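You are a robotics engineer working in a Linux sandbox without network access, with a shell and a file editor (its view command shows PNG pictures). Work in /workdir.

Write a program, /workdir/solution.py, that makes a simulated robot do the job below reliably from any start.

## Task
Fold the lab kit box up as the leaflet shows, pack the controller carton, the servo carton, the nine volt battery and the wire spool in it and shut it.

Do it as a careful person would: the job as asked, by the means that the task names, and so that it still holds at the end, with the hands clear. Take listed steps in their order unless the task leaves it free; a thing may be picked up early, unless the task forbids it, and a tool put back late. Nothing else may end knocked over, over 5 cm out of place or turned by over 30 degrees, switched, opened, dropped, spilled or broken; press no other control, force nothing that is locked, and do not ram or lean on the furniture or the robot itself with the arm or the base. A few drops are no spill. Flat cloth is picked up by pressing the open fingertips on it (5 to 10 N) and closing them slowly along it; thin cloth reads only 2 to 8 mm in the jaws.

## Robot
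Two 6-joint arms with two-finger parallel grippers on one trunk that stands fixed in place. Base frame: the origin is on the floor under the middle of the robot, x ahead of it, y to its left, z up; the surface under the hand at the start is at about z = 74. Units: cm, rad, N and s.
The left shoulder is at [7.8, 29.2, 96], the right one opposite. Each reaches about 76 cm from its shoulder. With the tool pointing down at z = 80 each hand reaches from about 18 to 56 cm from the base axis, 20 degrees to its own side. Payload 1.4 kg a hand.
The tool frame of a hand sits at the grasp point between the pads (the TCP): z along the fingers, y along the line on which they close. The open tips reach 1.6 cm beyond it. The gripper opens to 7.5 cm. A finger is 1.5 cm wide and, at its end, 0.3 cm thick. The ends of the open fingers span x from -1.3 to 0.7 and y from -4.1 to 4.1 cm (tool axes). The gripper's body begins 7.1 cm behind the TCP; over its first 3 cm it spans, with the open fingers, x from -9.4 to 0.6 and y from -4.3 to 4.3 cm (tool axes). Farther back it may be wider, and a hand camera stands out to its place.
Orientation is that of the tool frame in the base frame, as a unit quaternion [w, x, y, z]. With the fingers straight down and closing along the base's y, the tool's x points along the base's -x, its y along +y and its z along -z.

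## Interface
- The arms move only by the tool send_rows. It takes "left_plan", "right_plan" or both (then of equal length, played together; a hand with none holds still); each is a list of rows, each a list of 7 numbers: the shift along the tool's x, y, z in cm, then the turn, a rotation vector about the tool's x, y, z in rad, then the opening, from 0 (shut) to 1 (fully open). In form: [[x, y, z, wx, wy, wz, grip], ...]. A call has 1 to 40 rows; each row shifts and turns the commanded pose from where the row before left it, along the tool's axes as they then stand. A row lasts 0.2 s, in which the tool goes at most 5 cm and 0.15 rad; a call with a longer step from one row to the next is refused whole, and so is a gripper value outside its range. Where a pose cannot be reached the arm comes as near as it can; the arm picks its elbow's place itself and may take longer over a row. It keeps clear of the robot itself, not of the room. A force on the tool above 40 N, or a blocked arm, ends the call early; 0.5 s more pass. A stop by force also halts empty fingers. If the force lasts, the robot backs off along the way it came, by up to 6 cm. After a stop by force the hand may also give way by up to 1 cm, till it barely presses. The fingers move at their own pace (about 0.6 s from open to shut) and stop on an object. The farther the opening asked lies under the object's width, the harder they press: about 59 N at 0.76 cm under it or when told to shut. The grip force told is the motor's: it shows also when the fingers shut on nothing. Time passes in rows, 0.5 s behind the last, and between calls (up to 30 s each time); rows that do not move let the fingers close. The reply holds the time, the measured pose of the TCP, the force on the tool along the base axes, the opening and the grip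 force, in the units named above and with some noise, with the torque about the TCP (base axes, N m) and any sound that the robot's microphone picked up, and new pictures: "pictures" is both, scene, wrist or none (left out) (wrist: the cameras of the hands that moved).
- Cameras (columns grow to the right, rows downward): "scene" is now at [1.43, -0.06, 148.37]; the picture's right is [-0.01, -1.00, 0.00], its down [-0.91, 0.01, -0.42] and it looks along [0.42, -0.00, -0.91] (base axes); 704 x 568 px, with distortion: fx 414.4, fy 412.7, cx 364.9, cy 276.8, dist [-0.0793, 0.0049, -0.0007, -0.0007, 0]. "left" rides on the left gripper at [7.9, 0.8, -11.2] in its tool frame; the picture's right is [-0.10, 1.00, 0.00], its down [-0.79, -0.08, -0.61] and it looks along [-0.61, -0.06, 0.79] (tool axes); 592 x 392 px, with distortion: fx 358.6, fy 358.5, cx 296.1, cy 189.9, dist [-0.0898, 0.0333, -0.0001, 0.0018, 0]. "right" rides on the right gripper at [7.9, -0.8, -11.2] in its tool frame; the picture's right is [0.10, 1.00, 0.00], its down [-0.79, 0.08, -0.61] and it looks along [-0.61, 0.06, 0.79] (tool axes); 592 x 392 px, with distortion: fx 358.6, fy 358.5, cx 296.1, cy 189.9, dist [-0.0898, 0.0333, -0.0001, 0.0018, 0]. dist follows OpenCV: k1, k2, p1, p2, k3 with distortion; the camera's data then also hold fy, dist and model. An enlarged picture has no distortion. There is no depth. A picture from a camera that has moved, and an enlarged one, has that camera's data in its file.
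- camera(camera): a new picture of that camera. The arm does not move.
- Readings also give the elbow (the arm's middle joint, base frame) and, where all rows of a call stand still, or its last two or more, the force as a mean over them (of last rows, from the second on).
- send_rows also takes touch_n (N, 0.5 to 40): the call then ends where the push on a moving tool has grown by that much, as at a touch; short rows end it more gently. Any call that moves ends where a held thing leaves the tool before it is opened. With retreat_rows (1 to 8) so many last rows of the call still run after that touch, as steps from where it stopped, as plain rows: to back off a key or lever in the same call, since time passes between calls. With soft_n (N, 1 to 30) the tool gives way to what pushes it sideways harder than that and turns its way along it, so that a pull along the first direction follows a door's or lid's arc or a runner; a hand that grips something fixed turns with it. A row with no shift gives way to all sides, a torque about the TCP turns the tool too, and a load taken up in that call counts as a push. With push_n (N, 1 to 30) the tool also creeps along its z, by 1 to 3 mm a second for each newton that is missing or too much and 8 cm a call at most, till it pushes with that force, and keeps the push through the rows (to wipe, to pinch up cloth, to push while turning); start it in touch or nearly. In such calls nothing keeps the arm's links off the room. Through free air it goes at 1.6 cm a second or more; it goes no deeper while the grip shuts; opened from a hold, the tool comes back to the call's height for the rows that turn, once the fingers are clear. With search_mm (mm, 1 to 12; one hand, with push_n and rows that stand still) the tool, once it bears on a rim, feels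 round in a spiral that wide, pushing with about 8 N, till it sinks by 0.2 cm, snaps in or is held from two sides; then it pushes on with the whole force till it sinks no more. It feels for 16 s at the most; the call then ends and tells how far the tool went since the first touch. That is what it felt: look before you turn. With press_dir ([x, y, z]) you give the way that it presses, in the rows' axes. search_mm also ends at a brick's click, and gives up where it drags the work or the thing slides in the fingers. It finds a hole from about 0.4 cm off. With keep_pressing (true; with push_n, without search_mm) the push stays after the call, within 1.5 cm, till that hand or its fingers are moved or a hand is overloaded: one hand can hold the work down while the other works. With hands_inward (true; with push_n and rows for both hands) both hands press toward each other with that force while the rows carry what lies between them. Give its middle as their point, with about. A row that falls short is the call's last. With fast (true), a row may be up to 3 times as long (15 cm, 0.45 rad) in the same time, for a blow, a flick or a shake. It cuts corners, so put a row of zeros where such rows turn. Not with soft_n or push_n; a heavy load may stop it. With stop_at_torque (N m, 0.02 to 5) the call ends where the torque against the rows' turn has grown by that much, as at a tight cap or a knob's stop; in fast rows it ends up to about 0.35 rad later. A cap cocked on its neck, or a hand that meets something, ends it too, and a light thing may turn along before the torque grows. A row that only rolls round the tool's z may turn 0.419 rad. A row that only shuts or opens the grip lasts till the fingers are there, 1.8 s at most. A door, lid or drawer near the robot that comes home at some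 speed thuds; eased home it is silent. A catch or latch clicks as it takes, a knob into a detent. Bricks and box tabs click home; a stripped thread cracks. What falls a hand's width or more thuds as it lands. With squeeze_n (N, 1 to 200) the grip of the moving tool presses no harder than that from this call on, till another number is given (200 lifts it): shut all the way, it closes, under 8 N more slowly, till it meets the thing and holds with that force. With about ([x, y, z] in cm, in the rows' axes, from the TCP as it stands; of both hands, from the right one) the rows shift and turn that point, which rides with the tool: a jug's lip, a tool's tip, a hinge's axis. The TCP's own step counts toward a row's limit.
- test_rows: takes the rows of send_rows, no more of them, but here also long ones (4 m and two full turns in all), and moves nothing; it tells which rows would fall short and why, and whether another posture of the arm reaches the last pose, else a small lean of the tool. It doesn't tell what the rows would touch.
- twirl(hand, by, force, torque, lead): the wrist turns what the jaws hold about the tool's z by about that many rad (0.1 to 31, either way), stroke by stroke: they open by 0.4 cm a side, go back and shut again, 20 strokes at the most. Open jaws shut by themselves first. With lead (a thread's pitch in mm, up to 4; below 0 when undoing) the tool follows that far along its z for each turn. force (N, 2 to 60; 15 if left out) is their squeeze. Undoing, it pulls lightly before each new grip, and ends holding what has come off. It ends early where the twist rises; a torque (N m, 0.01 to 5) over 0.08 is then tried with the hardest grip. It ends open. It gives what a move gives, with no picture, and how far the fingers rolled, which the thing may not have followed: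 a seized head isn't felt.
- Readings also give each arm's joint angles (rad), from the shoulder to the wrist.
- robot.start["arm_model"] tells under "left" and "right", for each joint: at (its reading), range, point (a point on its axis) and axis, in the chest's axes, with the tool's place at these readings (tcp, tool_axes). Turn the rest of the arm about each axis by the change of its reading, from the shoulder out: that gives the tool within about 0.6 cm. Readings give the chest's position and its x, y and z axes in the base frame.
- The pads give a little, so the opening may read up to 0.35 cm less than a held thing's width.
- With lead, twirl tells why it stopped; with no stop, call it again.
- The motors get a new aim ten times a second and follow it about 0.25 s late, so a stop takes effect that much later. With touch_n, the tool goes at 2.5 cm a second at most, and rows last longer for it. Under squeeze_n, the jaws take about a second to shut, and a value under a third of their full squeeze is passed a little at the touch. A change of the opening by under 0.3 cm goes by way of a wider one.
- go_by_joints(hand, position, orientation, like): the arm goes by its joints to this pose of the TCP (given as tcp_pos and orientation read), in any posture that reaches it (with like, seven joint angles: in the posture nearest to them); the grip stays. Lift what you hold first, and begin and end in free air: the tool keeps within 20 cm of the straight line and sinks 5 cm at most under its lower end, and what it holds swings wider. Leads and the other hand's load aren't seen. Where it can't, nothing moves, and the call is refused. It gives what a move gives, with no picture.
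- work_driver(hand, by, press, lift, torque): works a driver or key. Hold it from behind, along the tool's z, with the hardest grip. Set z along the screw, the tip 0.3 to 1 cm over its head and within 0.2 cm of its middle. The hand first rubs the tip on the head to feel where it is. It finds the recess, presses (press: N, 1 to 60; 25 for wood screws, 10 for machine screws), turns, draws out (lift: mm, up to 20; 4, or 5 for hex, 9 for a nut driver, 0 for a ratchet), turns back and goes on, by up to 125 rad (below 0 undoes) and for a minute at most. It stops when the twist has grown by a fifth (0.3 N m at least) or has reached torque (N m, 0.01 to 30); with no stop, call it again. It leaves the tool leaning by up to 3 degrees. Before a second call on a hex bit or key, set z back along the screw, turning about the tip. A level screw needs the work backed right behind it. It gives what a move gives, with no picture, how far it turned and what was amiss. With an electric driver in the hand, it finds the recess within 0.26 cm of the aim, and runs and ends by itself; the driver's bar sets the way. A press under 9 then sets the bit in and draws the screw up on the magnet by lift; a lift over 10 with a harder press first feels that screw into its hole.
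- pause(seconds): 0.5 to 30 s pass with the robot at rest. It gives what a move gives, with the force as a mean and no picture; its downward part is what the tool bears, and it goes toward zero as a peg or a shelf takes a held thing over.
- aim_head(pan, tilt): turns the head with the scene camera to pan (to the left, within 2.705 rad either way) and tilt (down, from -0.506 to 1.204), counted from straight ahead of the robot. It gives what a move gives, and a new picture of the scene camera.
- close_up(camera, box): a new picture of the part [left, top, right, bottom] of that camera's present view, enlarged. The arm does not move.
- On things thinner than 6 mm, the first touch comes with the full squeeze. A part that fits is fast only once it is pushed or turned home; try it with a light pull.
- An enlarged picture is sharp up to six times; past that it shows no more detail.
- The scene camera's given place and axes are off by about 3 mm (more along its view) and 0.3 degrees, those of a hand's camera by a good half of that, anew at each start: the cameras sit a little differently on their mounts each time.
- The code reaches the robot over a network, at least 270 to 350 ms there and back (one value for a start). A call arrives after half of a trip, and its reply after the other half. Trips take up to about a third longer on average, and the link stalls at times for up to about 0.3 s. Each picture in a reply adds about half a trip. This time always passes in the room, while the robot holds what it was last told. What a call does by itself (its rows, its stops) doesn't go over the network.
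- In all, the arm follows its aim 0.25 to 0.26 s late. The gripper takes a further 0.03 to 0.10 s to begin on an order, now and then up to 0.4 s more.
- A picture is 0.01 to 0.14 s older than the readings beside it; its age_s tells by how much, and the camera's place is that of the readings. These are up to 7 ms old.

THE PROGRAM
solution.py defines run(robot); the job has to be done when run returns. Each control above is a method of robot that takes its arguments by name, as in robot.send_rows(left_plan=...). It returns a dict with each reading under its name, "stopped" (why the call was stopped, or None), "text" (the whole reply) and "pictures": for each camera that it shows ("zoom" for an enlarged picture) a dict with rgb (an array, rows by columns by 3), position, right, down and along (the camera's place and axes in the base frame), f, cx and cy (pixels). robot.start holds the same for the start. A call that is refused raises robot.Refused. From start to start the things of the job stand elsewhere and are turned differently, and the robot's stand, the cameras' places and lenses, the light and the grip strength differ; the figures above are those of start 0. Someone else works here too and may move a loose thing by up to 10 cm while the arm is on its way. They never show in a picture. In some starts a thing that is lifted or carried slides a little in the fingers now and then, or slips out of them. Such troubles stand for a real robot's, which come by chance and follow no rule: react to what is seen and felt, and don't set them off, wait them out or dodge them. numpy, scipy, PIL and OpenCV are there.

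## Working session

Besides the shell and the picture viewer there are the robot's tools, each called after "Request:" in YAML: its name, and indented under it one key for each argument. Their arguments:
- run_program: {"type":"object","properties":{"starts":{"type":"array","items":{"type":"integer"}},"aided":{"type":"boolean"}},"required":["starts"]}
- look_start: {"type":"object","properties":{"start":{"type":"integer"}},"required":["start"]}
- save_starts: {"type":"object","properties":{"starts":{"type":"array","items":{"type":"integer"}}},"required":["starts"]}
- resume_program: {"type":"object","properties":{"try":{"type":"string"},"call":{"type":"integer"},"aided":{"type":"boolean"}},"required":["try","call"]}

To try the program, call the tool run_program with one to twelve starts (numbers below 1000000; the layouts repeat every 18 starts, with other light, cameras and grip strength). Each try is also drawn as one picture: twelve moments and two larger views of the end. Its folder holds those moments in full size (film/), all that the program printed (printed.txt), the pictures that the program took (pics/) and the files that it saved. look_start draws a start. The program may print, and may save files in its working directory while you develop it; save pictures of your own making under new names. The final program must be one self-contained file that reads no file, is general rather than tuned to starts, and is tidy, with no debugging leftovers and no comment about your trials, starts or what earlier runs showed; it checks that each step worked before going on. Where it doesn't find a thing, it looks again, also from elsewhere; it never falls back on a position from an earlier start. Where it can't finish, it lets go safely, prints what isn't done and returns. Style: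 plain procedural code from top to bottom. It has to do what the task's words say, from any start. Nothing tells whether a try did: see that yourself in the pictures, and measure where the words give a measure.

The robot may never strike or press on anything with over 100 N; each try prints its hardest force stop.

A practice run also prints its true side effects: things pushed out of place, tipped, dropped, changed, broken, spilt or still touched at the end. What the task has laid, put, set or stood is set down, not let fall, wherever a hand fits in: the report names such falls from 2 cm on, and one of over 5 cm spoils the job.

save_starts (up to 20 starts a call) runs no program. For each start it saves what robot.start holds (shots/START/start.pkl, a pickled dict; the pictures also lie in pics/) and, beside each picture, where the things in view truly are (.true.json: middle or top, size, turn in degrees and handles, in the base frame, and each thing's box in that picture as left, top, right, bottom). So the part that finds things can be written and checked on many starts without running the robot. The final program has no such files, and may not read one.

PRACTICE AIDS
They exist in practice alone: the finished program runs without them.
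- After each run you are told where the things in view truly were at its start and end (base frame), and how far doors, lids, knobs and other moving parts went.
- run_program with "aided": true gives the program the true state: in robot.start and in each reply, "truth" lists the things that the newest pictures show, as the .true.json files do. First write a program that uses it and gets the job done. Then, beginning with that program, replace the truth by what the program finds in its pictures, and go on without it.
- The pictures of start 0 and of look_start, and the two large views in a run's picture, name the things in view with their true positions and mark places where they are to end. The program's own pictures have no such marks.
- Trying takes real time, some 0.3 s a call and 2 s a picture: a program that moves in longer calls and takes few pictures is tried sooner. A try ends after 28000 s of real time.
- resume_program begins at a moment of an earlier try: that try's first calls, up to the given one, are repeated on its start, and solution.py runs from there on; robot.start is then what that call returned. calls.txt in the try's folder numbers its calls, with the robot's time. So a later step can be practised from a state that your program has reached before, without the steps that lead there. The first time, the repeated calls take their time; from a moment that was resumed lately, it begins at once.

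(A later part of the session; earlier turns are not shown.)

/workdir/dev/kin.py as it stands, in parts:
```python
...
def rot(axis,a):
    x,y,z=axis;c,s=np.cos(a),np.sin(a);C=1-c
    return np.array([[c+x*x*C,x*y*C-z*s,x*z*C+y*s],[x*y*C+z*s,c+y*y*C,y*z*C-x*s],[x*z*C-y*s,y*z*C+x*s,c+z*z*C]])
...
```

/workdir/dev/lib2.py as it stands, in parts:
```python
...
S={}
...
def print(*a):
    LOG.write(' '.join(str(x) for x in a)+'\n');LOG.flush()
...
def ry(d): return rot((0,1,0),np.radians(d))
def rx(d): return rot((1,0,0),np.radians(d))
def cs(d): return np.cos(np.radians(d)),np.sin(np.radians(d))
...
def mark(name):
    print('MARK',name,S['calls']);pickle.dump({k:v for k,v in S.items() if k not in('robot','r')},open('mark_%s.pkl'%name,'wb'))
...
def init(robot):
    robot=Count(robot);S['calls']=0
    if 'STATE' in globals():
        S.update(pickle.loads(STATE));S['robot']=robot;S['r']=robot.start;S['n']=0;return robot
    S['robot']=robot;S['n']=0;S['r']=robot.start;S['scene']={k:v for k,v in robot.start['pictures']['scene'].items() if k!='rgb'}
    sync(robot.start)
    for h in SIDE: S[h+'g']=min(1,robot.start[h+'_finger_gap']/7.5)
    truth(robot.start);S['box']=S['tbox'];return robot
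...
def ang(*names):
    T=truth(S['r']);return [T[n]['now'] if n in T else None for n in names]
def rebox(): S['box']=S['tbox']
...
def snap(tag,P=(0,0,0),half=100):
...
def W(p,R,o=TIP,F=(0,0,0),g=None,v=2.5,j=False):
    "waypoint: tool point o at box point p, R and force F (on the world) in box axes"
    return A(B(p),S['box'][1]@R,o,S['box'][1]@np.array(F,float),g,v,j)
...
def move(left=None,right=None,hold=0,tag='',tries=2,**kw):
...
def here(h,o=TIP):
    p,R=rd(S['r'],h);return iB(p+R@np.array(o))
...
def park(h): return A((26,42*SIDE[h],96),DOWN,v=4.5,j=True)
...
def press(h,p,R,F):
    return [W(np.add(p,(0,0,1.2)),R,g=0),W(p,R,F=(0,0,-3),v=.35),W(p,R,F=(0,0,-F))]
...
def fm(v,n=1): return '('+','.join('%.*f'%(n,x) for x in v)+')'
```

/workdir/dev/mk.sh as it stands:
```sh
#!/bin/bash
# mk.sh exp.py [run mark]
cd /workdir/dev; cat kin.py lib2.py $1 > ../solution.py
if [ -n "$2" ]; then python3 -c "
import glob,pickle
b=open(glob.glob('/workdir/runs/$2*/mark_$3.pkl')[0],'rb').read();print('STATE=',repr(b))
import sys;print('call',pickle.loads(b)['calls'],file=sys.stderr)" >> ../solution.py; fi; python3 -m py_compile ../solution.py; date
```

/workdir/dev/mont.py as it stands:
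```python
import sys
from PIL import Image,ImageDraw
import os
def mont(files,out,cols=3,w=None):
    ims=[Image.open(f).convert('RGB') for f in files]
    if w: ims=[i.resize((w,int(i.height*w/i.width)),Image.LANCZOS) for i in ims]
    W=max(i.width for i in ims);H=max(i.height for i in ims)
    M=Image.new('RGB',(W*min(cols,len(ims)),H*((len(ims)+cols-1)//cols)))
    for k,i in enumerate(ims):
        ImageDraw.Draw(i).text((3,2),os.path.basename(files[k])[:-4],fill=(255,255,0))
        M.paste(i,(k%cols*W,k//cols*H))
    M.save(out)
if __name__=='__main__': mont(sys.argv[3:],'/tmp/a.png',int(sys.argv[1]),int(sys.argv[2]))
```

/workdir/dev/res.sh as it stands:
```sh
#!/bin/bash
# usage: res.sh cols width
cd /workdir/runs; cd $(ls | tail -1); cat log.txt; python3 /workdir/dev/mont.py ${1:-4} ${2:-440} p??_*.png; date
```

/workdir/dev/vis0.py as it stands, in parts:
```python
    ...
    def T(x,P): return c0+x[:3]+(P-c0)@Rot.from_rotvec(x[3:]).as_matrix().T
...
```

Request:
resume_program:
  try: "016_start17"
  call: 5
  aided: true

```text
start 17: the program ran to its end; ended at 111 s after 39 calls; force stops 0; side effects: none; picture: runs/018_start17/film.png
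truly, at the start (base frame, cm): lab kit box middle [42.3, 5.2, 74.1], turned -85.0 degrees; controller carton middle [34.1, 37.4, 75.0], turned 147.0 degrees; lab kit box inside top [42.5, 5.3, 74.3], turned -85.0 degrees; servo carton middle [45.9, 29.2, 75.0], turned 92.0 degrees; nine volt battery middle [34.3, -15.4, 74.8], turned 24.0 degrees; wire spool middle [43.7, -24.8, 75.0], turned -83.0 degrees; lab kit box right front ear middle [33.2, -7.9, 74.1], turned to -0.0 degrees (shut 90.0, open 0.0); lab kit box right side middle [43.4, -7.0, 74.1], turned to 0.0 degrees (shut 90.0, open 0.0); lab kit box front wall middle [32.0, 4.3, 74.1], turned to -0.0 degrees (shut 90.0, open 0.0); lab kit box wall top middle [29.0, 4.0, 74.1], turned to -0.0 degrees (shut 90.0, open 0.0); lab kit box inner wall middle [26.1, 3.8, 74.1], turned to -0.0 degrees (shut 90.0, open 0.0); lab kit box right back ear middle [53.6, -6.1, 74.1], turned to 0.0 degrees (shut 90.0, open 0.0); lab kit box left front ear middle [31.0, 16.6, 74.1], turned to -0.0 degrees (shut 90.0, open 0.0); lab kit box back wall middle [52.6, 6.2, 74.1], turned to -0.0 degrees (shut 90.0, open 0.0); lab kit box left side middle [41.2, 17.5, 74.1], turned to 0.0 degrees (shut 90.0, open 0.0); lab kit box right lid wing middle [63.7, -4.1, 74.1], turned to 0.0 degrees (shut 90.0, open 0.0)
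truly, at the end (base frame, cm): lab kit box middle [39.9, 3.8, 74.1], turned -88.0 degrees; controller carton middle [34.1, 37.4, 75.0], turned 147.0 degrees; lab kit box inside top [40.0, 3.8, 74.3], turned -88.0 degrees; servo carton middle [45.9, 29.2, 75.0], turned 92.0 degrees; nine volt battery middle [34.3, -15.4, 74.8], turned 24.0 degrees; wire spool middle [43.7, -24.8, 75.0], turned -83.0 degrees; lab kit box left side middle [39.4, 16.1, 74.2], turned to 1.0 degrees (shut 90.0, open 0.0); lab kit box front wall middle [29.6, 3.4, 74.2], turned to 0.0 degrees (shut 90.0, open 0.0); lab kit box right side middle [40.4, -8.5, 74.2], turned to 0.1 degrees (shut 90.0, open 0.0); lab kit box back wall middle [50.2, 4.2, 74.2], turned to 0.0 degrees (shut 90.0, open 0.0); lab kit box left front ear middle [29.1, 15.7, 74.2], turned to 0.0 degrees (shut 90.0, open 0.0); lab kit box left back ear middle [49.6, 16.5, 74.2], turned to 0.1 degrees (shut 90.0, open 0.0); lab kit box wall top middle [26.6, 3.3, 74.2], turned to -0.0 degrees (shut 90.0, open 0.0); lab kit box right front ear middle [30.1, -8.9, 74.2], turned to 0.0 degrees (shut 90.0, open 0.0); lab kit box right back ear middle [50.6, -8.1, 74.2], turned to 0.1 degrees (shut 90.0, open 0.0); lab kit box inner wall middle [23.6, 3.1, 74.2], turned to -0.0 degrees (shut 90.0, open 0.0)
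truly, parts that move: lab kit box right front ear turns from 90 (shut) to 0 (open) degrees: -0 at the start, -0 to -0 on the way, 0 at the end; lab kit box right side turns from 90 (shut) to 0 (open) degrees: 0 at the start, 0 to 7.9 on the way, 0.1 at the end; lab kit box front wall turns from 90 (shut) to 0 (open) degrees: -0 at the start, -0 to -0 on the way, 0 at the end; lab kit box wall top turns from 90 (shut) to 0 (open) degrees: -0 at the start, -0 to -0 on the way, -0 at the end; lab kit box inner wall turns from 90 (shut) to 0 (open) degrees: -0 at the start, -0 to -0 on the way, -0 at the end; lab kit box right back ear turns from 90 (shut) to 0 (open) degrees: 0 at the start, 0 to 0.1 on the way, 0.1 at the end; lab kit box left front ear turns from 90 (shut) to 0 (open) degrees: -0 at the start, -0 to -0 on the way, 0 at the end; lab kit box back wall turns from 90 (shut) to 0 (open) degrees: -0 at the start, -0 to 0.1 on the way, 0 at the end
```

```bash
cd /workdir/dev; ./res.sh 3 500
```

```text
down l (-1.7,-0.6,-0.4) e(-0.7,-0.6,-0.7) F(-1,-1,28) g0.0 r (16.4,-0.4,-0.0) e(0.2,-0.4,-0.0) F(-0,-1,4) g3.8 | (39.9,3.8,74.1) -88  
in r (14.5,-0.2,0.1) e(-0.5,-0.2,0.1) F(7,1,4) g3.9 | (39.9,3.8,74.1) -88  
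press l (-1.4,-0.5,-0.2) e(-0.4,-0.5,-0.5) F(-9,-2,29) g0.0 r (14.1,-0.3,0.1) e(-0.8,-0.3,0.1) F(17,-5,2) g3.9 | (39.9,3.8,74.1) -88  
15 r (14.1,-0.2,0.9) e(-0.7,-0.2,-0.5) F(15,-0,-2) g3.9 | (39.9,3.8,74.1) -88  rs 7.9
35 r (6.3,0.1,4.2) e(-7.7,0.1,1.2) F(1,-2,-2) g3.8 | (39.9,3.8,74.1) -88  
out l (-1.4,-0.4,-0.1) e(-0.4,-0.4,-0.4) F(-3,0,20) g0.0 r (16.1,0.1,0.5) e(0.1,0.1,0.0) F(1,-1,0) g3.8 | (39.9,3.8,74.1) -88  
scoop r (9.4,0.7,3.2) e(-2.9,0.7,1.4) F(0,-1,-2) g3.8 | (39.9,3.8,74.1) -88  
75 r (7.9,0.5,5.2) e(-2.8,0.5,1.3) F(0,-0,-1) g3.8 | (39.9,3.8,74.1) -88  
a90 r (7.5,0.1,4.8) e(-2.2,0.1,0.8) F(2,-3,1) g3.8 | (39.9,3.8,74.1) -88  
rel r (11.7,0.1,3.2) e(-0.2,0.1,-0.0) F(-0,1,-1) g3.8 | (39.9,3.8,74.1) -88  
a100 r (6.8,-0.0,4.7) e(-2.2,-0.0,0.8) F(2,-3,0) g3.8 | (39.9,3.8,74.1) -88  
rel r (11.8,-0.1,3.3) e(-0.1,-0.1,-0.0) F(-2,4,-2) g3.8 | (39.9,3.8,74.1) -88  
a110 r (6.2,-0.2,4.4) e(-2.1,-0.2,0.6) F(2,-3,1) g3.8 | (39.9,3.8,74.1) -88  
rel r (11.9,-0.0,3.3) e(-0.1,-0.0,-0.0) F(-1,4,-1) g3.8 | (39.9,3.8,74.1) -88  
a120 r (5.8,-0.1,3.8) e(-1.8,-0.1,0.3) F(3,-5,2) g3.8 | (39.9,3.8,74.1) -88  
rel r (11.8,-0.0,3.3) e(-0.1,-0.0,-0.0) F(-2,5,-1) g3.8 | (39.9,3.8,74.1) -88  
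  [1 side] t=49 (39.9,3.8,74.1) -88  
end l (-1.0,0.2,9.9) e(0.0,0.2,-0.1) F(0,0,-1) g0.0 r (13.0,-0.1,9.8) e(0.0,-0.1,-0.2) F(-0,-1,-2) g3.8 | (39.9,3.8,74.1) -88  
down l (-16.4,-0.2,-0.1) e(-0.2,-0.2,-0.1) F(0,-1,4) g3.8 r (1.6,-0.8,-0.4) e(0.6,-0.8,-0.6) F(-0,-0,27) g0.0 | (39.9,3.8,74.1) -88  
in l (-14.5,-0.1,-0.0) e(0.4,-0.1,-0.0) F(-7,-4,4) g3.9 | (39.9,3.8,74.1) -88  
press l (-14.2,-0.1,0.0) e(0.8,-0.1,0.0) F(-15,-3,2) g3.9 r (1.2,-0.6,-0.1) e(0.2,-0.6,-0.4) F(5,-1,29) g0.0 | (39.9,3.8,74.1) -88  
15 l (-14.1,-0.0,1.1) e(0.7,-0.0,-0.3) F(-16,0,-3) g3.9 | (39.9,3.8,74.1) -88  ls 11.1
35 l (-6.9,0.3,4.1) e(7.1,0.3,1.0) F(1,-1,-1) g3.8 | (39.9,3.8,74.1) -88  ls 0.9
out l (-16.0,0.1,0.3) e(0.0,0.1,-0.2) F(-1,-0,1) g3.8 r (1.2,-0.5,0.1) e(0.2,-0.5,-0.2) F(2,-1,20) g0.0 | (39.9,3.8,74.1) -88  ls 0.9
scoop l (-9.8,0.4,2.9) e(2.5,0.4,1.1) F(-1,-0,-2) g3.8 | (39.9,3.8,74.1) -88  ls 0.9
75 l (-8.2,0.4,5.0) e(2.5,0.4,1.1) F(-1,0,-1) g3.8 | (39.9,3.8,74.1) -88  ls 0.9
a112 l (-6.2,0.1,4.1) e(2.0,0.1,0.4) F(-2,-3,0) g3.8 | (39.9,3.8,74.1) -88  ls 0.9
held l (-6.2,0.1,4.1) e(2.0,0.1,0.4) F(-2,-2,0) g3.8 | (39.9,3.8,74.1) -88  ls 0.9
rel l (-11.8,-0.0,3.1) e(0.2,-0.0,-0.2) F(0,-1,1) g3.8 | (39.9,3.8,74.1) -88  ls 0.9
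a112 l (-6.2,-0.1,4.1) e(2.0,-0.1,0.4) F(-2,-4,2) g3.8 | (39.9,3.8,74.1) -88  ls 0.9
held l (-6.1,-0.0,4.1) e(2.0,-0.0,0.4) F(-1,-2,1) g3.8 | (39.9,3.8,74.1) -88  ls 0.9
rel l (-11.8,0.2,3.2) e(0.2,0.2,-0.1) F(1,2,0) g3.8 | (39.9,3.8,74.1) -88  ls 0.9
a112 l (-6.2,0.2,4.1) e(1.9,0.2,0.4) F(-2,-3,2) g3.8 | (39.9,3.8,74.1) -88  ls 0.9
held l (-6.2,0.2,4.1) e(2.0,0.2,0.4) F(-1,-2,-0) g3.8 | (39.9,3.8,74.1) -88  ls 0.9
rel l (-11.7,0.1,3.1) e(0.2,0.1,-0.2) F(1,3,1) g3.8 | (39.9,3.8,74.1) -88  ls 0.9
  [2 side] t=107 (39.9,3.8,74.1) -88  ls 1.0
end l (-13.0,-0.1,9.9) e(-0.0,-0.1,-0.1) F(1,-1,-3) g3.8 r (1.0,-0.2,9.9) e(0.0,-0.2,-0.1) F(1,-1,-3) g0.0 | (39.9,3.8,74.1) -88  ls 1.0
MARK sides 44
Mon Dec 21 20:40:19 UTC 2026
```

```bash
cd /workdir/dev; cat > e8.py <<'EOF'
def run(robot):
    robot=init(robot)
    for s,h,o in ((1,'right','left'),(-1,'left','right')):
      L=ry(-25*s)@D;hp=(-1*s,0,.28)
      move(**{o:W((-1*s,0,9),L,g=0),h:W((16.2*s,0,9),D,g=0)})
      move(**{o:press(o,hp,L,24)})
      for g,t,x in (((0,5,0),(0,0,0),(0,10,10)) if s>0 else ((.5,-5,0),(.5,0,0),(0,5,10))):
        R=ry(t*s)@rx(x)@D;off=(.4 if x else 0,-3.75*g*s if g else .25*s,1.6)
        move(**{h:[W((16.2*s,0,1.2),R,off,g=g),W((16.2*s,0,0),R,off,(0,0,-2),v=.35)]});z0=here(h,off)[2]
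        move(**{h:W((14.95*s,0,0),R,off,(-6*s,0,-3),v=.4)})
        def arc(a,Fr,Ft,r=5.3,v=.3):
            c,n=cs(a);return W((s*(9.65+r*c),0,r*n),R,off,(s*(-Fr*c-Ft*n),0,-Fr*n+Ft*c),v=v)
        move(**{h:arc(0,11,-2),o:W(hp,L,F=(4*s,0,-24))});print(h,g,t,x,'table %.2f'%z0,here(h,off),ang(h[0]+'s'))
        for a in (2,5,8,11,14,17,20,24,28,32,36):
            r=move(**{h:arc(a,11,min(3.7,1+a*.2))});p=here(h,off);b=ang(h[0]+'s')[0]
            print('  ',a,b,p,'diff %.2f'%(p[2]-z0-5.3*cs(b)[1]),fm(S['box'][1].T@r[h+'_wrist_force'],0))
            if abs(p[0])<11.5: break
        move(**{h:[arc(a,0,0,5.5,1),W((17*s,0,2),R,off)],o:W(hp,L,F=(0,0,-24))},tag='out')
        if ang(h[0]+'s')[0]>4: break
      move(**{o:[W(hp,L),W((-1*s,0,10),L)],h:[W((16*s,0,10),R,off)]},tag='end');rebox()
    mark('sides')
EOF
./mk.sh e8.py 016 flat
```

```text
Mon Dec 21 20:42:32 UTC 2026call 5
```

Request:
resume_program:
  try: "016_start17"
  call: 5
  aided: true

```text
start 17: the program ran to its end; ended at 87 s after 46 calls; force stops 0; side effects: none; picture: runs/019_start17/film.png
truly, at the start (base frame, cm): lab kit box middle [42.3, 5.2, 74.1], turned -85.0 degrees; controller carton middle [34.1, 37.4, 75.0], turned 147.0 degrees; lab kit box inside top [42.5, 5.3, 74.3], turned -85.0 degrees; servo carton middle [45.9, 29.2, 75.0], turned 92.0 degrees; nine volt battery middle [34.3, -15.4, 74.8], turned 24.0 degrees; wire spool middle [43.7, -24.8, 75.0], turned -83.0 degrees; lab kit box right front ear middle [33.2, -7.9, 74.1], turned to -0.0 degrees (shut 90.0, open 0.0); lab kit box right side middle [43.4, -7.0, 74.1], turned to 0.0 degrees (shut 90.0, open 0.0); lab kit box front wall middle [32.0, 4.3, 74.1], turned to -0.0 degrees (shut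 90.0, open 0.0); lab kit box wall top middle [29.0, 4.0, 74.1], turned to -0.0 degrees (shut 90.0, open 0.0); lab kit box inner wall middle [26.1, 3.8, 74.1], turned to -0.0 degrees (shut 90.0, open 0.0); lab kit box right back ear middle [53.6, -6.1, 74.1], turned to 0.0 degrees (shut 90.0, open 0.0); lab kit box left front ear middle [31.0, 16.6, 74.1], turned to -0.0 degrees (shut 90.0, open 0.0); lab kit box back wall middle [52.6, 6.2, 74.1], turned to -0.0 degrees (shut 90.0, open 0.0); lab kit box left side middle [41.2, 17.5, 74.1], turned to 0.0 degrees (shut 90.0, open 0.0); lab kit box right lid wing middle [63.7, -4.1, 74.1], turned to 0.0 degrees (shut 90.0, open 0.0)
truly, at the end (base frame, cm): lab kit box middle [39.9, 3.8, 74.1], turned -88.0 degrees; controller carton middle [34.1, 37.4, 75.0], turned 147.0 degrees; lab kit box inside top [40.1, 3.8, 74.3], turned -88.0 degrees; servo carton middle [45.9, 29.2, 75.0], turned 92.0 degrees; nine volt battery middle [34.3, -15.4, 74.8], turned 24.0 degrees; wire spool middle [43.7, -24.8, 75.0], turned -83.0 degrees; lab kit box left side middle [39.4, 16.1, 74.4], turned to 4.6 degrees (shut 90.0, open 0.0); lab kit box right side middle [40.4, -8.5, 74.4], turned to 4.7 degrees (shut 90.0, open 0.0); lab kit box front wall middle [29.6, 3.4, 74.2], turned to 0.0 degrees (shut 90.0, open 0.0); lab kit box back wall middle [50.2, 4.2, 74.2], turned to 0.0 degrees (shut 90.0, open 0.0); lab kit box left back ear middle [49.6, 16.5, 74.4], turned to 0.1 degrees (shut 90.0, open 0.0); lab kit box left front ear middle [29.1, 15.7, 74.4], turned to 0.0 degrees (shut 90.0, open 0.0); lab kit box wall top middle [26.6, 3.3, 74.2], turned to -0.0 degrees (shut 90.0, open 0.0); lab kit box right front ear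 middle [30.1, -8.9, 74.4], turned to 0.0 degrees (shut 90.0, open 0.0); lab kit box right back ear middle [50.6, -8.1, 74.4], turned to 0.1 degrees (shut 90.0, open 0.0); lab kit box inner wall middle [23.6, 3.1, 74.2], turned to -0.0 degrees (shut 90.0, open 0.0)
truly, parts that move: lab kit box right front ear turns from 90 (shut) to 0 (open) degrees: -0 at the start, -0 to -0 on the way, 0 at the end; lab kit box right side turns from 90 (shut) to 0 (open) degrees: 0 at the start, 0 to 21.3 on the way, 4.7 at the end; lab kit box front wall turns from 90 (shut) to 0 (open) degrees: -0 at the start, -0 to -0 on the way, 0 at the end; lab kit box wall top turns from 90 (shut) to 0 (open) degrees: -0 at the start, -0 to -0 on the way, -0 at the end; lab kit box inner wall turns from 90 (shut) to 0 (open) degrees: -0 at the start, -0 to -0 on the way, -0 at the end; lab kit box right back ear turns from 90 (shut) to 0 (open) degrees: 0 at the start, 0 to 0.1 on the way, 0.1 at the end; lab kit box left front ear turns from 90 (shut) to 0 (open) degrees: -0 at the start, -0 to -0 on the way, 0 at the end; lab kit box back wall turns from 90 (shut) to 0 (open) degrees: -0 at the start, -0 to 0.1 on the way, 0 at the end
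```

```bash
cd /workdir/runs; cat $(ls | tail -1)/log.txt
```

```text
right 0 5 0 table -0.04 [14.3  -0.01  0.1 ] [0.0]
   2 0.8 [14.3   0.04  0.26] diff 0.23 (13,0,-3)
   5 4.9 [14.27  0.04  0.63] diff 0.21 (12,0,-2)
   8 7.2 [14.26  0.05  0.85] diff 0.22 (13,-1,-2)
   11 10.4 [14.19  0.03  1.15] diff 0.23 (13,0,-5)
   14 12.0 [14.13  0.03  1.27] diff 0.21 (14,1,-3)
   17 12.2 [14.12  0.03  1.29] diff 0.21 (14,-1,-3)
   20 13.2 [14.13  0.02  1.37] diff 0.20 (14,-1,-2)
   24 15.5 [14.09  0.    1.59] diff 0.21 (14,-1,-2)
   28 17.0 [14.05 -0.01  1.7 ] diff 0.19 (13,-1,-1)
   32 19.6 [13.98  0.02  1.93] diff 0.19 (13,0,-2)
   36 21.3 [13.93 -0.01  2.11] diff 0.22 (13,0,-1)
out l (-1.7,-0.4,-0.3) e(-0.7,-0.4,-0.6) F(-1,-1,26) g0.0 r (16.9,0.1,2.0) e(-0.1,0.1,-0.0) F(-2,3,-1) g0.0 | (39.9,3.8,74.1) -88  rs 4.6
end l (-1.1,0.0,9.8) e(-0.1,0.0,-0.2) F(0,-1,-2) g0.0 r (15.9,-0.1,10.0) e(-0.1,-0.1,-0.0) F(0,-0,-2) g0.0 | (39.9,3.8,74.1) -88  rs 4.6
left 0.5 -5 0 table 0.41 [-9.75  0.7   0.22] [0.0]
   2 0.0 [-8.31  1.11  0.56] diff 0.15 (1,4,-2)
out l (-16.9,-0.1,1.8) e(0.1,-0.1,-0.2) F(2,2,-2) g3.8 r (1.7,-0.6,-0.2) e(0.7,-0.6,-0.5) F(2,-1,26) g0.0 | (39.9,3.8,74.1) -88  rs 4.7
left 0.5 0 0 table 0.09 [-14.33   0.18   0.07] [0.0]
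   2 0.1 [-14.33   0.08   0.2 ] diff 0.10 (-12,0,-2)
   5 0.0 [-8.55  0.65  1.2 ] diff 1.11 (1,-0,-2)
out l (-16.9,-0.1,1.9) e(0.1,-0.1,-0.1) F(3,4,-2) g3.8 r (1.7,-0.6,-0.2) e(0.7,-0.6,-0.5) F(-0,-0,26) g0.0 | (39.9,3.8,74.1) -88  rs 4.7
left 0 5 10 table -0.09 [-14.41  -0.08   0.04] [-0.0]
   2 1.1 [-14.38  -0.04   0.27] diff 0.26 (-9,4,-3)
   5 4.9 [-14.35  -0.03   0.61] diff 0.25 (-12,1,-3)
   8 7.4 [-14.32  -0.05   0.84] diff 0.25 (-13,1,-2)
   11 9.0 [-14.28  -0.03   1.  ] diff 0.27 (-13,-1,-4)
   14 11.9 [-14.23  -0.03   1.26] diff 0.26 (-13,-1,-3)
   17 13.9 [-14.19  -0.04   1.46] diff 0.28 (-13,0,-3)
   20 15.8 [-14.13  -0.05   1.62] diff 0.27 (-12,-0,-3)
   24 17.3 [-14.07  -0.04   1.74] diff 0.25 (-13,-0,-3)
   28 21.4 [-13.95  -0.02   2.11] diff 0.27 (-11,1,-2)
   32 4.6 [-8.18  0.37  3.9 ] diff 3.57 (1,1,-2)
out l (-16.7,0.3,2.0) e(0.3,0.3,-0.0) F(0,0,0) g0.0 r (1.7,-0.6,-0.2) e(0.7,-0.6,-0.5) F(1,-0,26) g0.0 | (39.9,3.8,74.1) -88  ls 4.6 rs 4.7
end l (-15.9,-0.0,9.9) e(0.1,-0.0,-0.1) F(-0,-0,-2) g0.0 r (1.0,-0.2,9.9) e(-0.0,-0.2,-0.1) F(1,-0,-1) g0.0 | (39.9,3.8,74.1) -88  ls 4.6 rs 4.7
MARK sides 51
```

```bash
cd /workdir/dev; cat > e9.py <<'EOF'
def run(robot):
    robot=init(robot)
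    for s,h,o in ((1,'right','left'),(-1,'left','right')):
        L=ry(-25*s)@D;hp=(-1*s,0,.28);R=ry(15*s)@D;off=(0,.25*s,1.6)
        move(**{o:W((-1*s,0,9),L,g=0),h:W((16.2*s,0,9),R,g=0)})
        move(**{o:press(o,hp,L,22),h:[W((16.2*s,0,1.2),R,off),W((16.2*s,0,0.1),R,off,(0,0,-1.5),v=.35)]})
        def arc(a,Fr,Ft,r=5.3,v=.4):
            c,n=cs(a);return W((s*(9.65+r*c),0,r*n),R,off,(s*(-Fr*c-Ft*n),0,-Fr*n+Ft*c),v=v)
        move(**{h:W((14.9*s,0,0.1),R,off,(-6*s,0,-1),v=.4)},tag='in')
        move(**{h:[arc(3,10,1),arc(20,11,5)],o:W(hp,L,F=(4*s,0,-22))},tag='20')
        R=ry(25*s)@D
        move(**{h:[arc(35,9,6,5.1)]},tag='35')
        move(**{h:[arc(50,4,7,4.6)]},tag='50')
        move(**{h:[arc(75,0,7,4,.6)]},tag='75')
        for a in ((90,100,110,120) if s>0 else (110,110,110)):
            move(**{h:[arc(70,0,0,4,1),arc(90,0,7,4,.7),arc(a,0,7,4,.7)]},tag='a%d'%a)
            if s<0: move(**{h:arc(a,0,7,4)},hold=25,tag='held')
            move(**{h:[arc(a-25,0,0,4,1),arc(55,0,0,4,1)]},tag='rel')
        snap('side')
        move(**{o:[W(hp,L),W((-1*s,0,10),L)],h:[arc(55,0,0,4),W((13*s,0,10),R,off)]},tag='end');rebox()
    mark('sides')
EOF
./mk.sh e9.py 019 sides
```

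```text
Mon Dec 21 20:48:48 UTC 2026call 51
```

Request:
resume_program:
  try: "019_start17"
  call: 51
  aided: true

```text
start 17: the program ran to its end; ended at 167 s after 35 calls; force stops 0; side effects: none; picture: runs/020_start17/film.png
truly, at the start (base frame, cm): lab kit box middle [42.3, 5.2, 74.1], turned -85.0 degrees; controller carton middle [34.1, 37.4, 75.0], turned 147.0 degrees; lab kit box inside top [42.5, 5.3, 74.3], turned -85.0 degrees; servo carton middle [45.9, 29.2, 75.0], turned 92.0 degrees; nine volt battery middle [34.3, -15.4, 74.8], turned 24.0 degrees; wire spool middle [43.7, -24.8, 75.0], turned -83.0 degrees; lab kit box right front ear middle [33.2, -7.9, 74.1], turned to -0.0 degrees (shut 90.0, open 0.0); lab kit box right side middle [43.4, -7.0, 74.1], turned to 0.0 degrees (shut 90.0, open 0.0); lab kit box front wall middle [32.0, 4.3, 74.1], turned to -0.0 degrees (shut 90.0, open 0.0); lab kit box wall top middle [29.0, 4.0, 74.1], turned to -0.0 degrees (shut 90.0, open 0.0); lab kit box inner wall middle [26.1, 3.8, 74.1], turned to -0.0 degrees (shut 90.0, open 0.0); lab kit box right back ear middle [53.6, -6.1, 74.1], turned to 0.0 degrees (shut 90.0, open 0.0); lab kit box left front ear middle [31.0, 16.6, 74.1], turned to -0.0 degrees (shut 90.0, open 0.0); lab kit box back wall middle [52.6, 6.2, 74.1], turned to -0.0 degrees (shut 90.0, open 0.0); lab kit box left side middle [41.2, 17.5, 74.1], turned to 0.0 degrees (shut 90.0, open 0.0); lab kit box right lid wing middle [63.7, -4.1, 74.1], turned to 0.0 degrees (shut 90.0, open 0.0)
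truly, at the end (base frame, cm): lab kit box middle [39.9, 3.7, 74.1], turned -88.0 degrees; controller carton middle [34.1, 37.4, 75.0], turned 147.0 degrees; lab kit box inside top [40.1, 3.7, 74.3], turned -88.0 degrees; servo carton middle [45.9, 29.2, 75.0], turned 92.0 degrees; nine volt battery middle [34.3, -15.4, 74.8], turned 24.0 degrees; wire spool middle [43.7, -24.8, 75.0], turned -83.0 degrees; lab kit box left side middle [39.5, 14.0, 76.7], turned to 76.1 degrees (shut 90.0, open 0.0); lab kit box right side middle [40.4, -7.8, 76.1], turned to 46.0 degrees (shut 90.0, open 0.0); lab kit box left back ear middle [49.7, 14.4, 76.7], turned to 0.1 degrees (shut 90.0, open 0.0); lab kit box left front ear middle [29.2, 13.6, 76.7], turned to 0.0 degrees (shut 90.0, open 0.0); lab kit box front wall middle [29.6, 3.3, 74.2], turned to 0.0 degrees (shut 90.0, open 0.0); lab kit box back wall middle [50.2, 4.2, 74.2], turned to 0.0 degrees (shut 90.0, open 0.0); lab kit box right front ear middle [30.1, -8.2, 76.1], turned to 0.0 degrees (shut 90.0, open 0.0); lab kit box right back ear middle [50.6, -7.3, 76.1], turned to 0.1 degrees (shut 90.0, open 0.0); lab kit box wall top middle [26.6, 3.2, 74.2], turned to -0.0 degrees (shut 90.0, open 0.0); lab kit box inner wall middle [23.7, 3.1, 74.2], turned to -0.0 degrees (shut 90.0, open 0.0)
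truly, parts that move: lab kit box right front ear turns from 90 (shut) to 0 (open) degrees: -0 at the start, -0 to -0 on the way, 0 at the end; lab kit box right side turns from 90 (shut) to 0 (open) degrees: 0 at the start, 0 to 84.9 on the way, 46 at the end; lab kit box front wall turns from 90 (shut) to 0 (open) degrees: -0 at the start, -0 to -0 on the way, 0 at the end; lab kit box wall top turns from 90 (shut) to 0 (open) degrees: -0 at the start, -0 to -0 on the way, -0 at the end; lab kit box inner wall turns from 90 (shut) to 0 (open) degrees: -0 at the start, -0 to -0 on the way, -0 at the end; lab kit box right back ear turns from 90 (shut) to 0 (open) degrees: 0 at the start, 0 to 0.1 on the way, 0.1 at the end; lab kit box left front ear turns from 90 (shut) to 0 (open) degrees: -0 at the start, -0 to -0 on the way, 0 at the end; lab kit box back wall turns from 90 (shut) to 0 (open) degrees: -0 at the start, -0 to 0.1 on the way, 0 at the end
```

```bash
cd /workdir/dev; ./res.sh 2 700
```

```text
in r (14.5,0.1,0.1) e(-0.4,0.1,0.0) F(7,-1,1) g0.0 | (39.9,3.7,74.1) -88  rs 2.9 ls 6.4
20 l (-1.3,-0.4,-0.1) e(-0.3,-0.4,-0.4) F(-5,0,25) g0.0 r (13.9,0.1,2.3) e(-0.8,0.1,0.4) F(12,-2,-1) g0.0 | (39.9,3.7,74.1) -88  rs 25.7 ls 6.4
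35 r (11.7,0.1,4.6) e(-2.1,0.1,1.7) F(6,5,0) g0.0 | (39.9,3.7,74.1) -88  rs 63.0 ls 6.4
50 r (9.9,0.2,5.0) e(-2.7,0.2,1.4) F(3,-1,-3) g0.0 | (39.9,3.7,74.1) -88  rs 84.9 ls 6.4
75 r (7.3,0.2,5.8) e(-3.4,0.2,1.9) F(2,-6,1) g0.0 | (39.9,3.7,74.1) -88  rs 46.1 ls 6.4
a90 r (6.0,0.1,5.8) e(-3.7,0.1,1.8) F(1,0,-0) g0.0 | (39.9,3.7,74.1) -88  rs 46.1 ls 6.4
rel r (11.6,0.3,3.6) e(-0.3,0.3,0.3) F(-0,2,-1) g0.0 | (39.9,3.7,74.1) -88  rs 46.1 ls 6.4
a100 r (5.6,0.0,5.2) e(-3.4,0.0,1.2) F(2,-5,-2) g0.0 | (39.9,3.7,74.1) -88  rs 46.1 ls 6.4
rel r (11.9,-0.1,3.3) e(-0.1,-0.1,0.0) F(-1,0,-1) g0.0 | (39.9,3.7,74.1) -88  rs 46.1 ls 6.4
a110 r (5.4,-0.0,4.5) e(-2.8,-0.0,0.8) F(1,-1,2) g0.0 | (39.9,3.7,74.1) -88  rs 46.1 ls 6.5
rel r (11.8,-0.0,3.4) e(-0.1,-0.0,0.1) F(-1,1,-0) g0.0 | (39.9,3.7,74.1) -88  rs 46.1 ls 6.5
a120 r (5.1,-0.0,3.7) e(-2.5,-0.0,0.3) F(3,-6,1) g0.0 | (39.9,3.7,74.1) -88  rs 46.1 ls 6.5
rel r (11.9,-0.0,3.3) e(-0.1,-0.0,0.0) F(-2,6,-2) g0.0 | (39.9,3.7,74.1) -88  rs 46.1 ls 6.5
  [1 side] t=114 (39.9,3.7,74.1) -88  rs 46.1 ls 6.5
end l (-1.0,-0.1,9.9) e(0.0,-0.1,-0.1) F(-1,0,-3) g0.0 r (13.0,-0.1,9.9) e(-0.0,-0.1,-0.1) F(-0,0,-2) g0.0 | (39.9,3.7,74.1) -88  rs 46.0 ls 6.5
in l (-14.5,0.1,0.0) e(0.4,0.1,-0.1) F(-9,-5,2) g0.0 | (39.9,3.7,74.1) -88  ls 5.6 rs 46.0
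20 l (-13.7,0.1,2.3) e(0.9,0.1,0.5) F(-12,0,-1) g0.0 r (1.3,-0.6,0.0) e(0.3,-0.6,-0.3) F(4,-1,26) g0.0 | (39.9,3.7,74.1) -88  ls 31.1 rs 46.0
35 l (-10.7,0.1,4.6) e(3.1,0.1,1.7) F(-4,1,1) g0.0 | (39.9,3.7,74.1) -88  ls 75.5 rs 46.0
50 l (-10.1,0.1,4.8) e(2.5,0.1,1.2) F(-4,-2,-2) g0.0 | (39.9,3.7,74.1) -88  ls 83.7 rs 46.0
75 l (-8.3,0.5,5.3) e(2.4,0.5,1.4) F(-3,-1,-1) g0.0 | (39.9,3.7,74.1) -88  ls 104.4 rs 46.0
a110 l (-6.7,0.4,4.1) e(1.6,0.4,0.3) F(-6,-5,2) g0.0 | (39.9,3.7,74.1) -88  ls 126.3 rs 46.0
held l (-6.6,0.4,4.1) e(1.7,0.4,0.3) F(-4,-4,1) g0.0 | (39.9,3.7,74.1) -88  ls 126.9 rs 46.0
rel l (-11.8,0.1,3.2) e(0.1,0.1,-0.1) F(1,0,1) g0.0 | (39.9,3.7,74.1) -88  ls 73.6 rs 46.0
a110 l (-6.4,0.2,4.1) e(1.9,0.2,0.3) F(-3,-3,2) g0.0 | (39.9,3.7,74.1) -88  ls 128.6 rs 46.0
held l (-6.4,0.2,4.1) e(1.9,0.2,0.3) F(-4,-3,2) g0.0 | (39.9,3.7,74.1) -88  ls 129.0 rs 46.0
rel l (-11.7,0.1,3.2) e(0.2,0.1,-0.1) F(1,-0,1) g0.0 | (39.9,3.7,74.1) -88  ls 76.2 rs 46.0
a110 l (-6.6,0.0,4.2) e(1.7,0.0,0.4) F(-3,-4,1) g0.0 | (39.9,3.7,74.1) -88  ls 126.7 rs 46.0
held l (-6.5,0.0,4.2) e(1.7,0.0,0.4) F(-4,-3,1) g0.0 | (39.9,3.7,74.1) -88  ls 127.1 rs 46.0
rel l (-11.8,0.1,3.2) e(0.1,0.1,-0.1) F(0,-1,2) g0.0 | (39.9,3.7,74.1) -88  ls 76.2 rs 46.0
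  [2 side] t=163 (39.9,3.7,74.1) -88  ls 76.2 rs 46.0
end l (-13.0,0.0,9.9) e(0.0,0.0,-0.1) F(1,-1,-0) g0.0 r (1.1,-0.3,9.8) e(0.1,-0.3,-0.2) F(1,-1,-4) g0.0 | (39.9,3.7,74.1) -88  ls 76.1 rs 46.0
MARK sides 86
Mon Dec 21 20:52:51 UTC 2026
```

```bash
cd /workdir/dev; cat > st1.py <<'EOF'
Z=np.array([0,0,1.])
def lean(d,t):
    "turn that leans the hand's body by t degrees toward the level direction d"
    return rot(np.cross(Z,np.array(d,float)/np.linalg.norm(d)),np.radians(t))
def hold_down(o,p,R,F=20):
    move(**{o:[W(np.add(p,(0,0,8)),R,g=0)]+press(o,p,R,F)})
def let_up(o,p,R,z=9):
    return [W(p,R),W(np.add(p,(0,0,z)),R)]
def fold_flat(h,c,d,L,R0,o,hp,HR,over,k=1.,tag=''):
    c=np.array(c,float);d=np.array(d,float);off=(0,.25*np.sign(-R0[:,1]@d),1.6)
    def P(r,z,t,Fr=0,Fz=0,v=.5): return W(c+r*d+z*Z,lean(d,t)@R0,off,k*(-Fr*d+Fz*Z),g=0,v=v)
    def arc(a,r,t,Fr,Ft,v=.4):
        x,n=cs(a);return P(r*x,r*n+.14*(a>60),t,Fr*x+Ft*n,-Fr*n+Ft*x,v)
    move(**{h:[P(L+1.2,7,5,v=3),P(L+1.2,1.2,5,v=2),P(L+1.2,0,5,0,-2,.35),P(L,0,5,6,-3,.4)]},tag=tag+' in')
    move(**{h:[arc(0,L,5,13,-2),arc(3,L,5,13,1.5,.3),arc(15,L,5,13,4.5,.3),arc(26,L,5,13,5,.3)],o:[W(hp,HR,F=5*k*d-22*Z)]},tag=tag+' lift')
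    move(**{h:[arc(20,L+.2,5,0,0,1),P(L+1.3,1.2,20,v=1),P(L+1.1,.15,20,0,-1)],o:W(hp,HR,F=3*k*d-20*Z)},tag=tag+' out')
    move(**{h:[P(L-.1,.15,20,5,0,.4),arc(8,L-.1,20,9,2.5),arc(22,L-.1,25,9,4.5),P(L*.52,L*.47,25,6,0),arc(80,L-1.1,25,0,3.5,.6)]},tag=tag+' up')
    move(**{h:[arc(a,L-1.1,t,0,3.5,.7) for a,t in ((100,25),(120,20),(135,15),(over,10))],o:W(hp,HR,F=-12*Z)},tag=tag+' over')
    move(**{h:[arc(a,L-1.1,t,0,0,1.2) for a,t in ((125,15),(100,20),(70,20))]+[P(2,8,20,v=2)]},tag=tag+' rel')
def ear(h,s,e,over,tag):
    R=lean((s,0,0),10)@rx(10)@D;c=np.array([9.65*s,7.31*e,3.3])
    def arc(a,F,dz=0,r=4.2,v=1):
        x,n=cs(a);t=np.array([-s*x,-e*n,0]);back=R.T@t
        off=(.65 if back[0]>0 else -1.1,.45*np.sign(back[1]),.5);off=(off[0]*abs(back[0]),off[1]*abs(back[1]),1.6)
        return W(c+r*np.array([-s*n,e*x,0])-.14*t+dz*Z,R,off,F*t,g=0,v=v)
    move(**{h:[arc(-28,0,4.5,v=3),arc(-28,0,v=2)]+[arc(a,1.3) for a in (0,25,50,75,100,125,over)]},tag=tag)
    move(**{h:[arc(a,0,v=1.5) for a in (125,100,70)]+[arc(70,0,4.5,v=2)]},tag=tag+' rel')
EOF
cat st1.py - > e10.py <<'EOF'
def run(robot):
    robot=init(robot)
    for s,h,o in ((1,'right','left'),(-1,'left','right')):
        HR=lean((-s,0,0),22)@D;hp=np.array((-2.5*s,0,.28))
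        move(**{o:W(hp+9*Z,HR,g=0),h:W((16*s,0,9),D,g=0)});hold_down(o,hp,HR)
        fold_flat(h,(9.65*s,0,0),(s,0,0),5.3,D,o,hp,HR,140 if s>0 else 148,tag=h)
        move(**{o:let_up(o,hp,HR)});rebox()
    snap('sides');mark('sides')
    for s,h,o in ((-1,'left','right'),(1,'right','left')):
        HR=lean((-s,0,0),20)@D;hp=np.array((-3.5*s,0,.28))
        move(**{o:W(hp+9*Z,HR,g=0),h:W((12*s,0,9),D,g=0)});hold_down(o,hp,HR,12)
        ear(h,s,-1,140,h+' front ear');snap('ear');ear(h,s,1,150,h+' back ear')
        move(**{o:let_up(o,hp,HR)});rebox()
    mark('ears');move(left=park('left'),right=park('right'));snap('ears',(0,0,0),75)
EOF
./mk.sh e10.py 016 flat
```

```text
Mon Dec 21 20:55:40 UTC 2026call 5
```

Request:
resume_program:
  try: "016_start17"
  call: 5
  aided: true

```text
start 17: the program ran to its end; ended at 122 s after 37 calls; force stops 0; side effects: none; picture: runs/021_start17/film.png
truly, at the start (base frame, cm): lab kit box middle [42.3, 5.2, 74.1], turned -85.0 degrees; controller carton middle [34.1, 37.4, 75.0], turned 147.0 degrees; lab kit box inside top [42.5, 5.3, 74.3], turned -85.0 degrees; servo carton middle [45.9, 29.2, 75.0], turned 92.0 degrees; nine volt battery middle [34.3, -15.4, 74.8], turned 24.0 degrees; wire spool middle [43.7, -24.8, 75.0], turned -83.0 degrees; lab kit box right front ear middle [33.2, -7.9, 74.1], turned to -0.0 degrees (shut 90.0, open 0.0); lab kit box right side middle [43.4, -7.0, 74.1], turned to 0.0 degrees (shut 90.0, open 0.0); lab kit box front wall middle [32.0, 4.3, 74.1], turned to -0.0 degrees (shut 90.0, open 0.0); lab kit box wall top middle [29.0, 4.0, 74.1], turned to -0.0 degrees (shut 90.0, open 0.0); lab kit box inner wall middle [26.1, 3.8, 74.1], turned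 to -0.0 degrees (shut 90.0, open 0.0); lab kit box right back ear middle [53.6, -6.1, 74.1], turned to 0.0 degrees (shut 90.0, open 0.0); lab kit box left front ear middle [31.0, 16.6, 74.1], turned to -0.0 degrees (shut 90.0, open 0.0); lab kit box back wall middle [52.6, 6.2, 74.1], turned to -0.0 degrees (shut 90.0, open 0.0); lab kit box left side middle [41.2, 17.5, 74.1], turned to 0.0 degrees (shut 90.0, open 0.0); lab kit box right lid wing middle [63.7, -4.1, 74.1], turned to 0.0 degrees (shut 90.0, open 0.0)
truly, at the end (base frame, cm): lab kit box middle [39.1, 3.1, 74.1], turned -83.0 degrees; controller carton middle [34.1, 37.4, 75.0], turned 147.0 degrees; lab kit box inside top [39.2, 3.1, 74.3], turned -83.0 degrees; servo carton middle [45.9, 29.2, 75.0], turned 92.0 degrees; nine volt battery middle [34.3, -15.4, 74.8], turned 24.0 degrees; wire spool middle [43.7, -24.8, 75.0], turned -83.0 degrees; lab kit box left front ear middle [27.6, 12.2, 76.7], turned to 2.3 degrees (shut 90.0, open 0.0); lab kit box left side middle [37.8, 13.5, 76.7], turned to 71.3 degrees (shut 90.0, open 0.0); lab kit box right front ear middle [30.4, -10.4, 74.4], turned to 0.0 degrees (shut 90.0, open 0.0); lab kit box left back ear middle [48.0, 14.3, 76.8], turned to 10.4 degrees (shut 90.0, open 0.0); lab kit box right side middle [40.6, -9.1, 74.4], turned to 4.9 degrees (shut 90.0, open 0.0); box leaflet middle [66.2, 51.4, 87.3], turned -69.0 degrees
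truly, parts that move: lab kit box right front ear turns from 90 (shut) to 0 (open) degrees: -0 at the start, -0 to -0 on the way, 0 at the end; lab kit box right side turns from 90 (shut) to 0 (open) degrees: 0 at the start, 0 to 18.7 on the way, 4.9 at the end; lab kit box front wall turns from 90 (shut) to 0 (open) degrees: -0 at the start, -1.9 to 0.1 on the way, 0 at the end; lab kit box wall top turns from 90 (shut) to 0 (open) degrees: -0 at the start, -0 to 1.7 on the way, 1 at the end; lab kit box inner wall turns from 90 (shut) to 0 (open) degrees: -0 at the start, -0 to -0 on the way, -0 at the end; lab kit box right back ear turns from 90 (shut) to 0 (open) degrees: 0 at the start, 0 to 0.5 on the way, 0.5 at the end; lab kit box left front ear turns from 90 (shut) to 0 (open) degrees: -0 at the start, -4.6 to 15.2 on the way, 2.3 at the end; lab kit box back wall turns from 90 (shut) to 0 (open) degrees: -0 at the start, -0 to 0.5 on the way, 0 at the end
```

```bash
cd /workdir/dev; ./res.sh 2 700
```

```text
right in r (14.5,-0.0,0.1) e(-0.4,-0.0,0.1) F(8,-4,5) g0.0 | (39.9,3.8,74.1) -88  
right lift l (-2.8,-0.4,-0.1) e(-0.3,-0.4,-0.4) F(-5,1,24) g0.0 r (13.9,0.0,1.9) e(-0.5,0.0,-0.4) F(16,-0,-2) g0.0 | (39.9,3.8,74.1) -88  rs 18.7
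right out l (-2.9,-0.4,-0.1) e(-0.4,-0.4,-0.4) F(-3,-1,21) g0.0 r (16.0,0.0,0.1) e(-0.0,0.0,-0.1) F(1,1,4) g0.0 | (39.9,3.8,74.1) -88  rs 3.1
right up r (8.4,0.1,5.1) e(-1.9,0.1,0.8) F(2,-3,-2) g0.0 | (39.9,3.8,74.1) -88  rs 4.9
right over l (-2.9,-0.4,0.0) e(-0.4,-0.4,-0.3) F(-1,1,13) g0.0 r (5.3,-0.0,2.4) e(-1.1,-0.0,-0.5) F(4,-6,0) g0.0 | (39.9,3.8,74.1) -88  rs 4.9
right rel r (11.7,-0.1,7.9) e(0.0,-0.1,-0.1) F(-0,-0,-2) g0.0 | (39.9,3.8,74.1) -88  rs 4.9
left in l (-14.6,0.2,-0.1) e(0.4,0.2,-0.1) F(-9,-2,5) g0.0 | (39.9,3.8,74.1) -88  rs 4.9
left lift l (-13.7,0.3,2.4) e(0.7,0.3,0.1) F(-15,-1,-1) g0.0 r (2.6,-0.4,0.0) e(0.1,-0.4,-0.2) F(5,0,25) g0.0 | (39.9,3.8,74.1) -88  ls 25.0 rs 4.9
left out l (-16.1,-0.1,-0.0) e(-0.0,-0.1,-0.2) F(-2,-3,4) g0.0 r (2.6,-0.4,0.0) e(0.1,-0.4,-0.2) F(2,1,22) g0.0 | (39.9,3.8,74.1) -88  ls 5.8 rs 4.9
left up l (-11.7,-0.0,4.6) e(-1.4,-0.0,0.3) F(-6,-3,1) g0.0 | (39.9,3.8,74.1) -88  ls 63.7 rs 4.9
left over l (-6.4,0.0,2.9) e(-0.3,0.0,0.6) F(-6,-4,6) g0.0 r (2.8,-0.2,0.2) e(0.3,-0.2,-0.1) F(-0,-0,12) g0.0 | (39.9,3.8,74.1) -88  ls 137.0 rs 4.9 lbe -4.1 lfe -4.1
left rel l (-11.8,-0.1,8.0) e(-0.2,-0.1,-0.0) F(1,-1,-2) g0.0 | (39.9,3.8,74.1) -88  ls 71.3 rs 4.9 lfe -0.9 lbe -0.9
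  [1 sides] t=68 (39.9,3.8,74.1) -88  ls 71.3 lfe -0.9 lbe -0.9 rs 4.9
MARK sides 24
left front ear l (-9.4,-8.2,2.6) e(-2.6,-4.1,-0.7) F(-3,-8,2) g0.0 | (40.5,3.7,74.2) -90  lfe 15.2 rs 4.9 fw -1.9 ls 102.8 wt 1.7 lbe -0.9
left front ear rel l (-5.8,-8.5,8.0) e(-0.1,0.4,0.2) F(-0,-1,-2) g0.0 | (40.3,3.4,74.1) -88  lfe 2.3 rs 4.9 wt 1.3 ls 71.7 lbe -0.9
  [2 ear] t=81 (40.3,3.4,74.1) -88  lfe 2.3 rs 4.9 wt 1.3 ls 71.3 lbe -0.9
left back ear l (-9.2,7.4,3.9) e(-1.8,3.7,0.6) F(1,8,-1) g0.0 | (39.0,3.1,74.1) -83  lbe 28.5 rs 4.9 ls 93.9 wt 1.0
left back ear rel l (-6.4,9.1,7.7) e(-0.7,0.2,-0.1) F(0,-0,-3) g0.0 | (39.1,3.1,74.1) -83  lbe 10.4 rs 4.9 ls 71.5 wt 1.0
right front ear r (7.3,-3.7,3.2) e(0.5,0.5,-0.1) F(2,-3,-0) g0.0 | (39.1,3.1,74.1) -83  ls 71.3 rs 4.9 lbe 10.4 lfe 2.3 wt 1.0
right front ear rel r (5.8,-8.8,7.8) e(0.0,0.1,0.0) F(2,0,-2) g0.0 | (39.1,3.1,74.1) -83  ls 71.3 wt 1.0 lbe 10.4 lfe 2.3 rs 4.9
  [3 ear] t=106 (39.1,3.1,74.1) -83  ls 71.3 wt 1.0 lbe 10.4 lfe 2.3 rs 4.9
right back ear r (8.1,3.1,2.7) e(0.6,-0.7,-0.6) F(-3,7,-2) g0.0 | (39.1,3.1,74.1) -83  ls 71.3 rs 4.9 lbe 10.4 lfe 2.3 wt 1.0
right back ear rel r (5.8,8.8,7.1) e(0.0,-0.1,-0.7) F(1,-1,-3) g0.0 | (39.1,3.1,74.1) -83  ls 71.3 lbe 10.4 lfe 2.3 rs 4.9 wt 1.0
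MARK ears 40
  [4 ears] t=121 (39.1,3.1,74.1) -83  lfe 2.3 ls 71.3 lbe 10.4 rs 4.9
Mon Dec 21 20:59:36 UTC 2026
```

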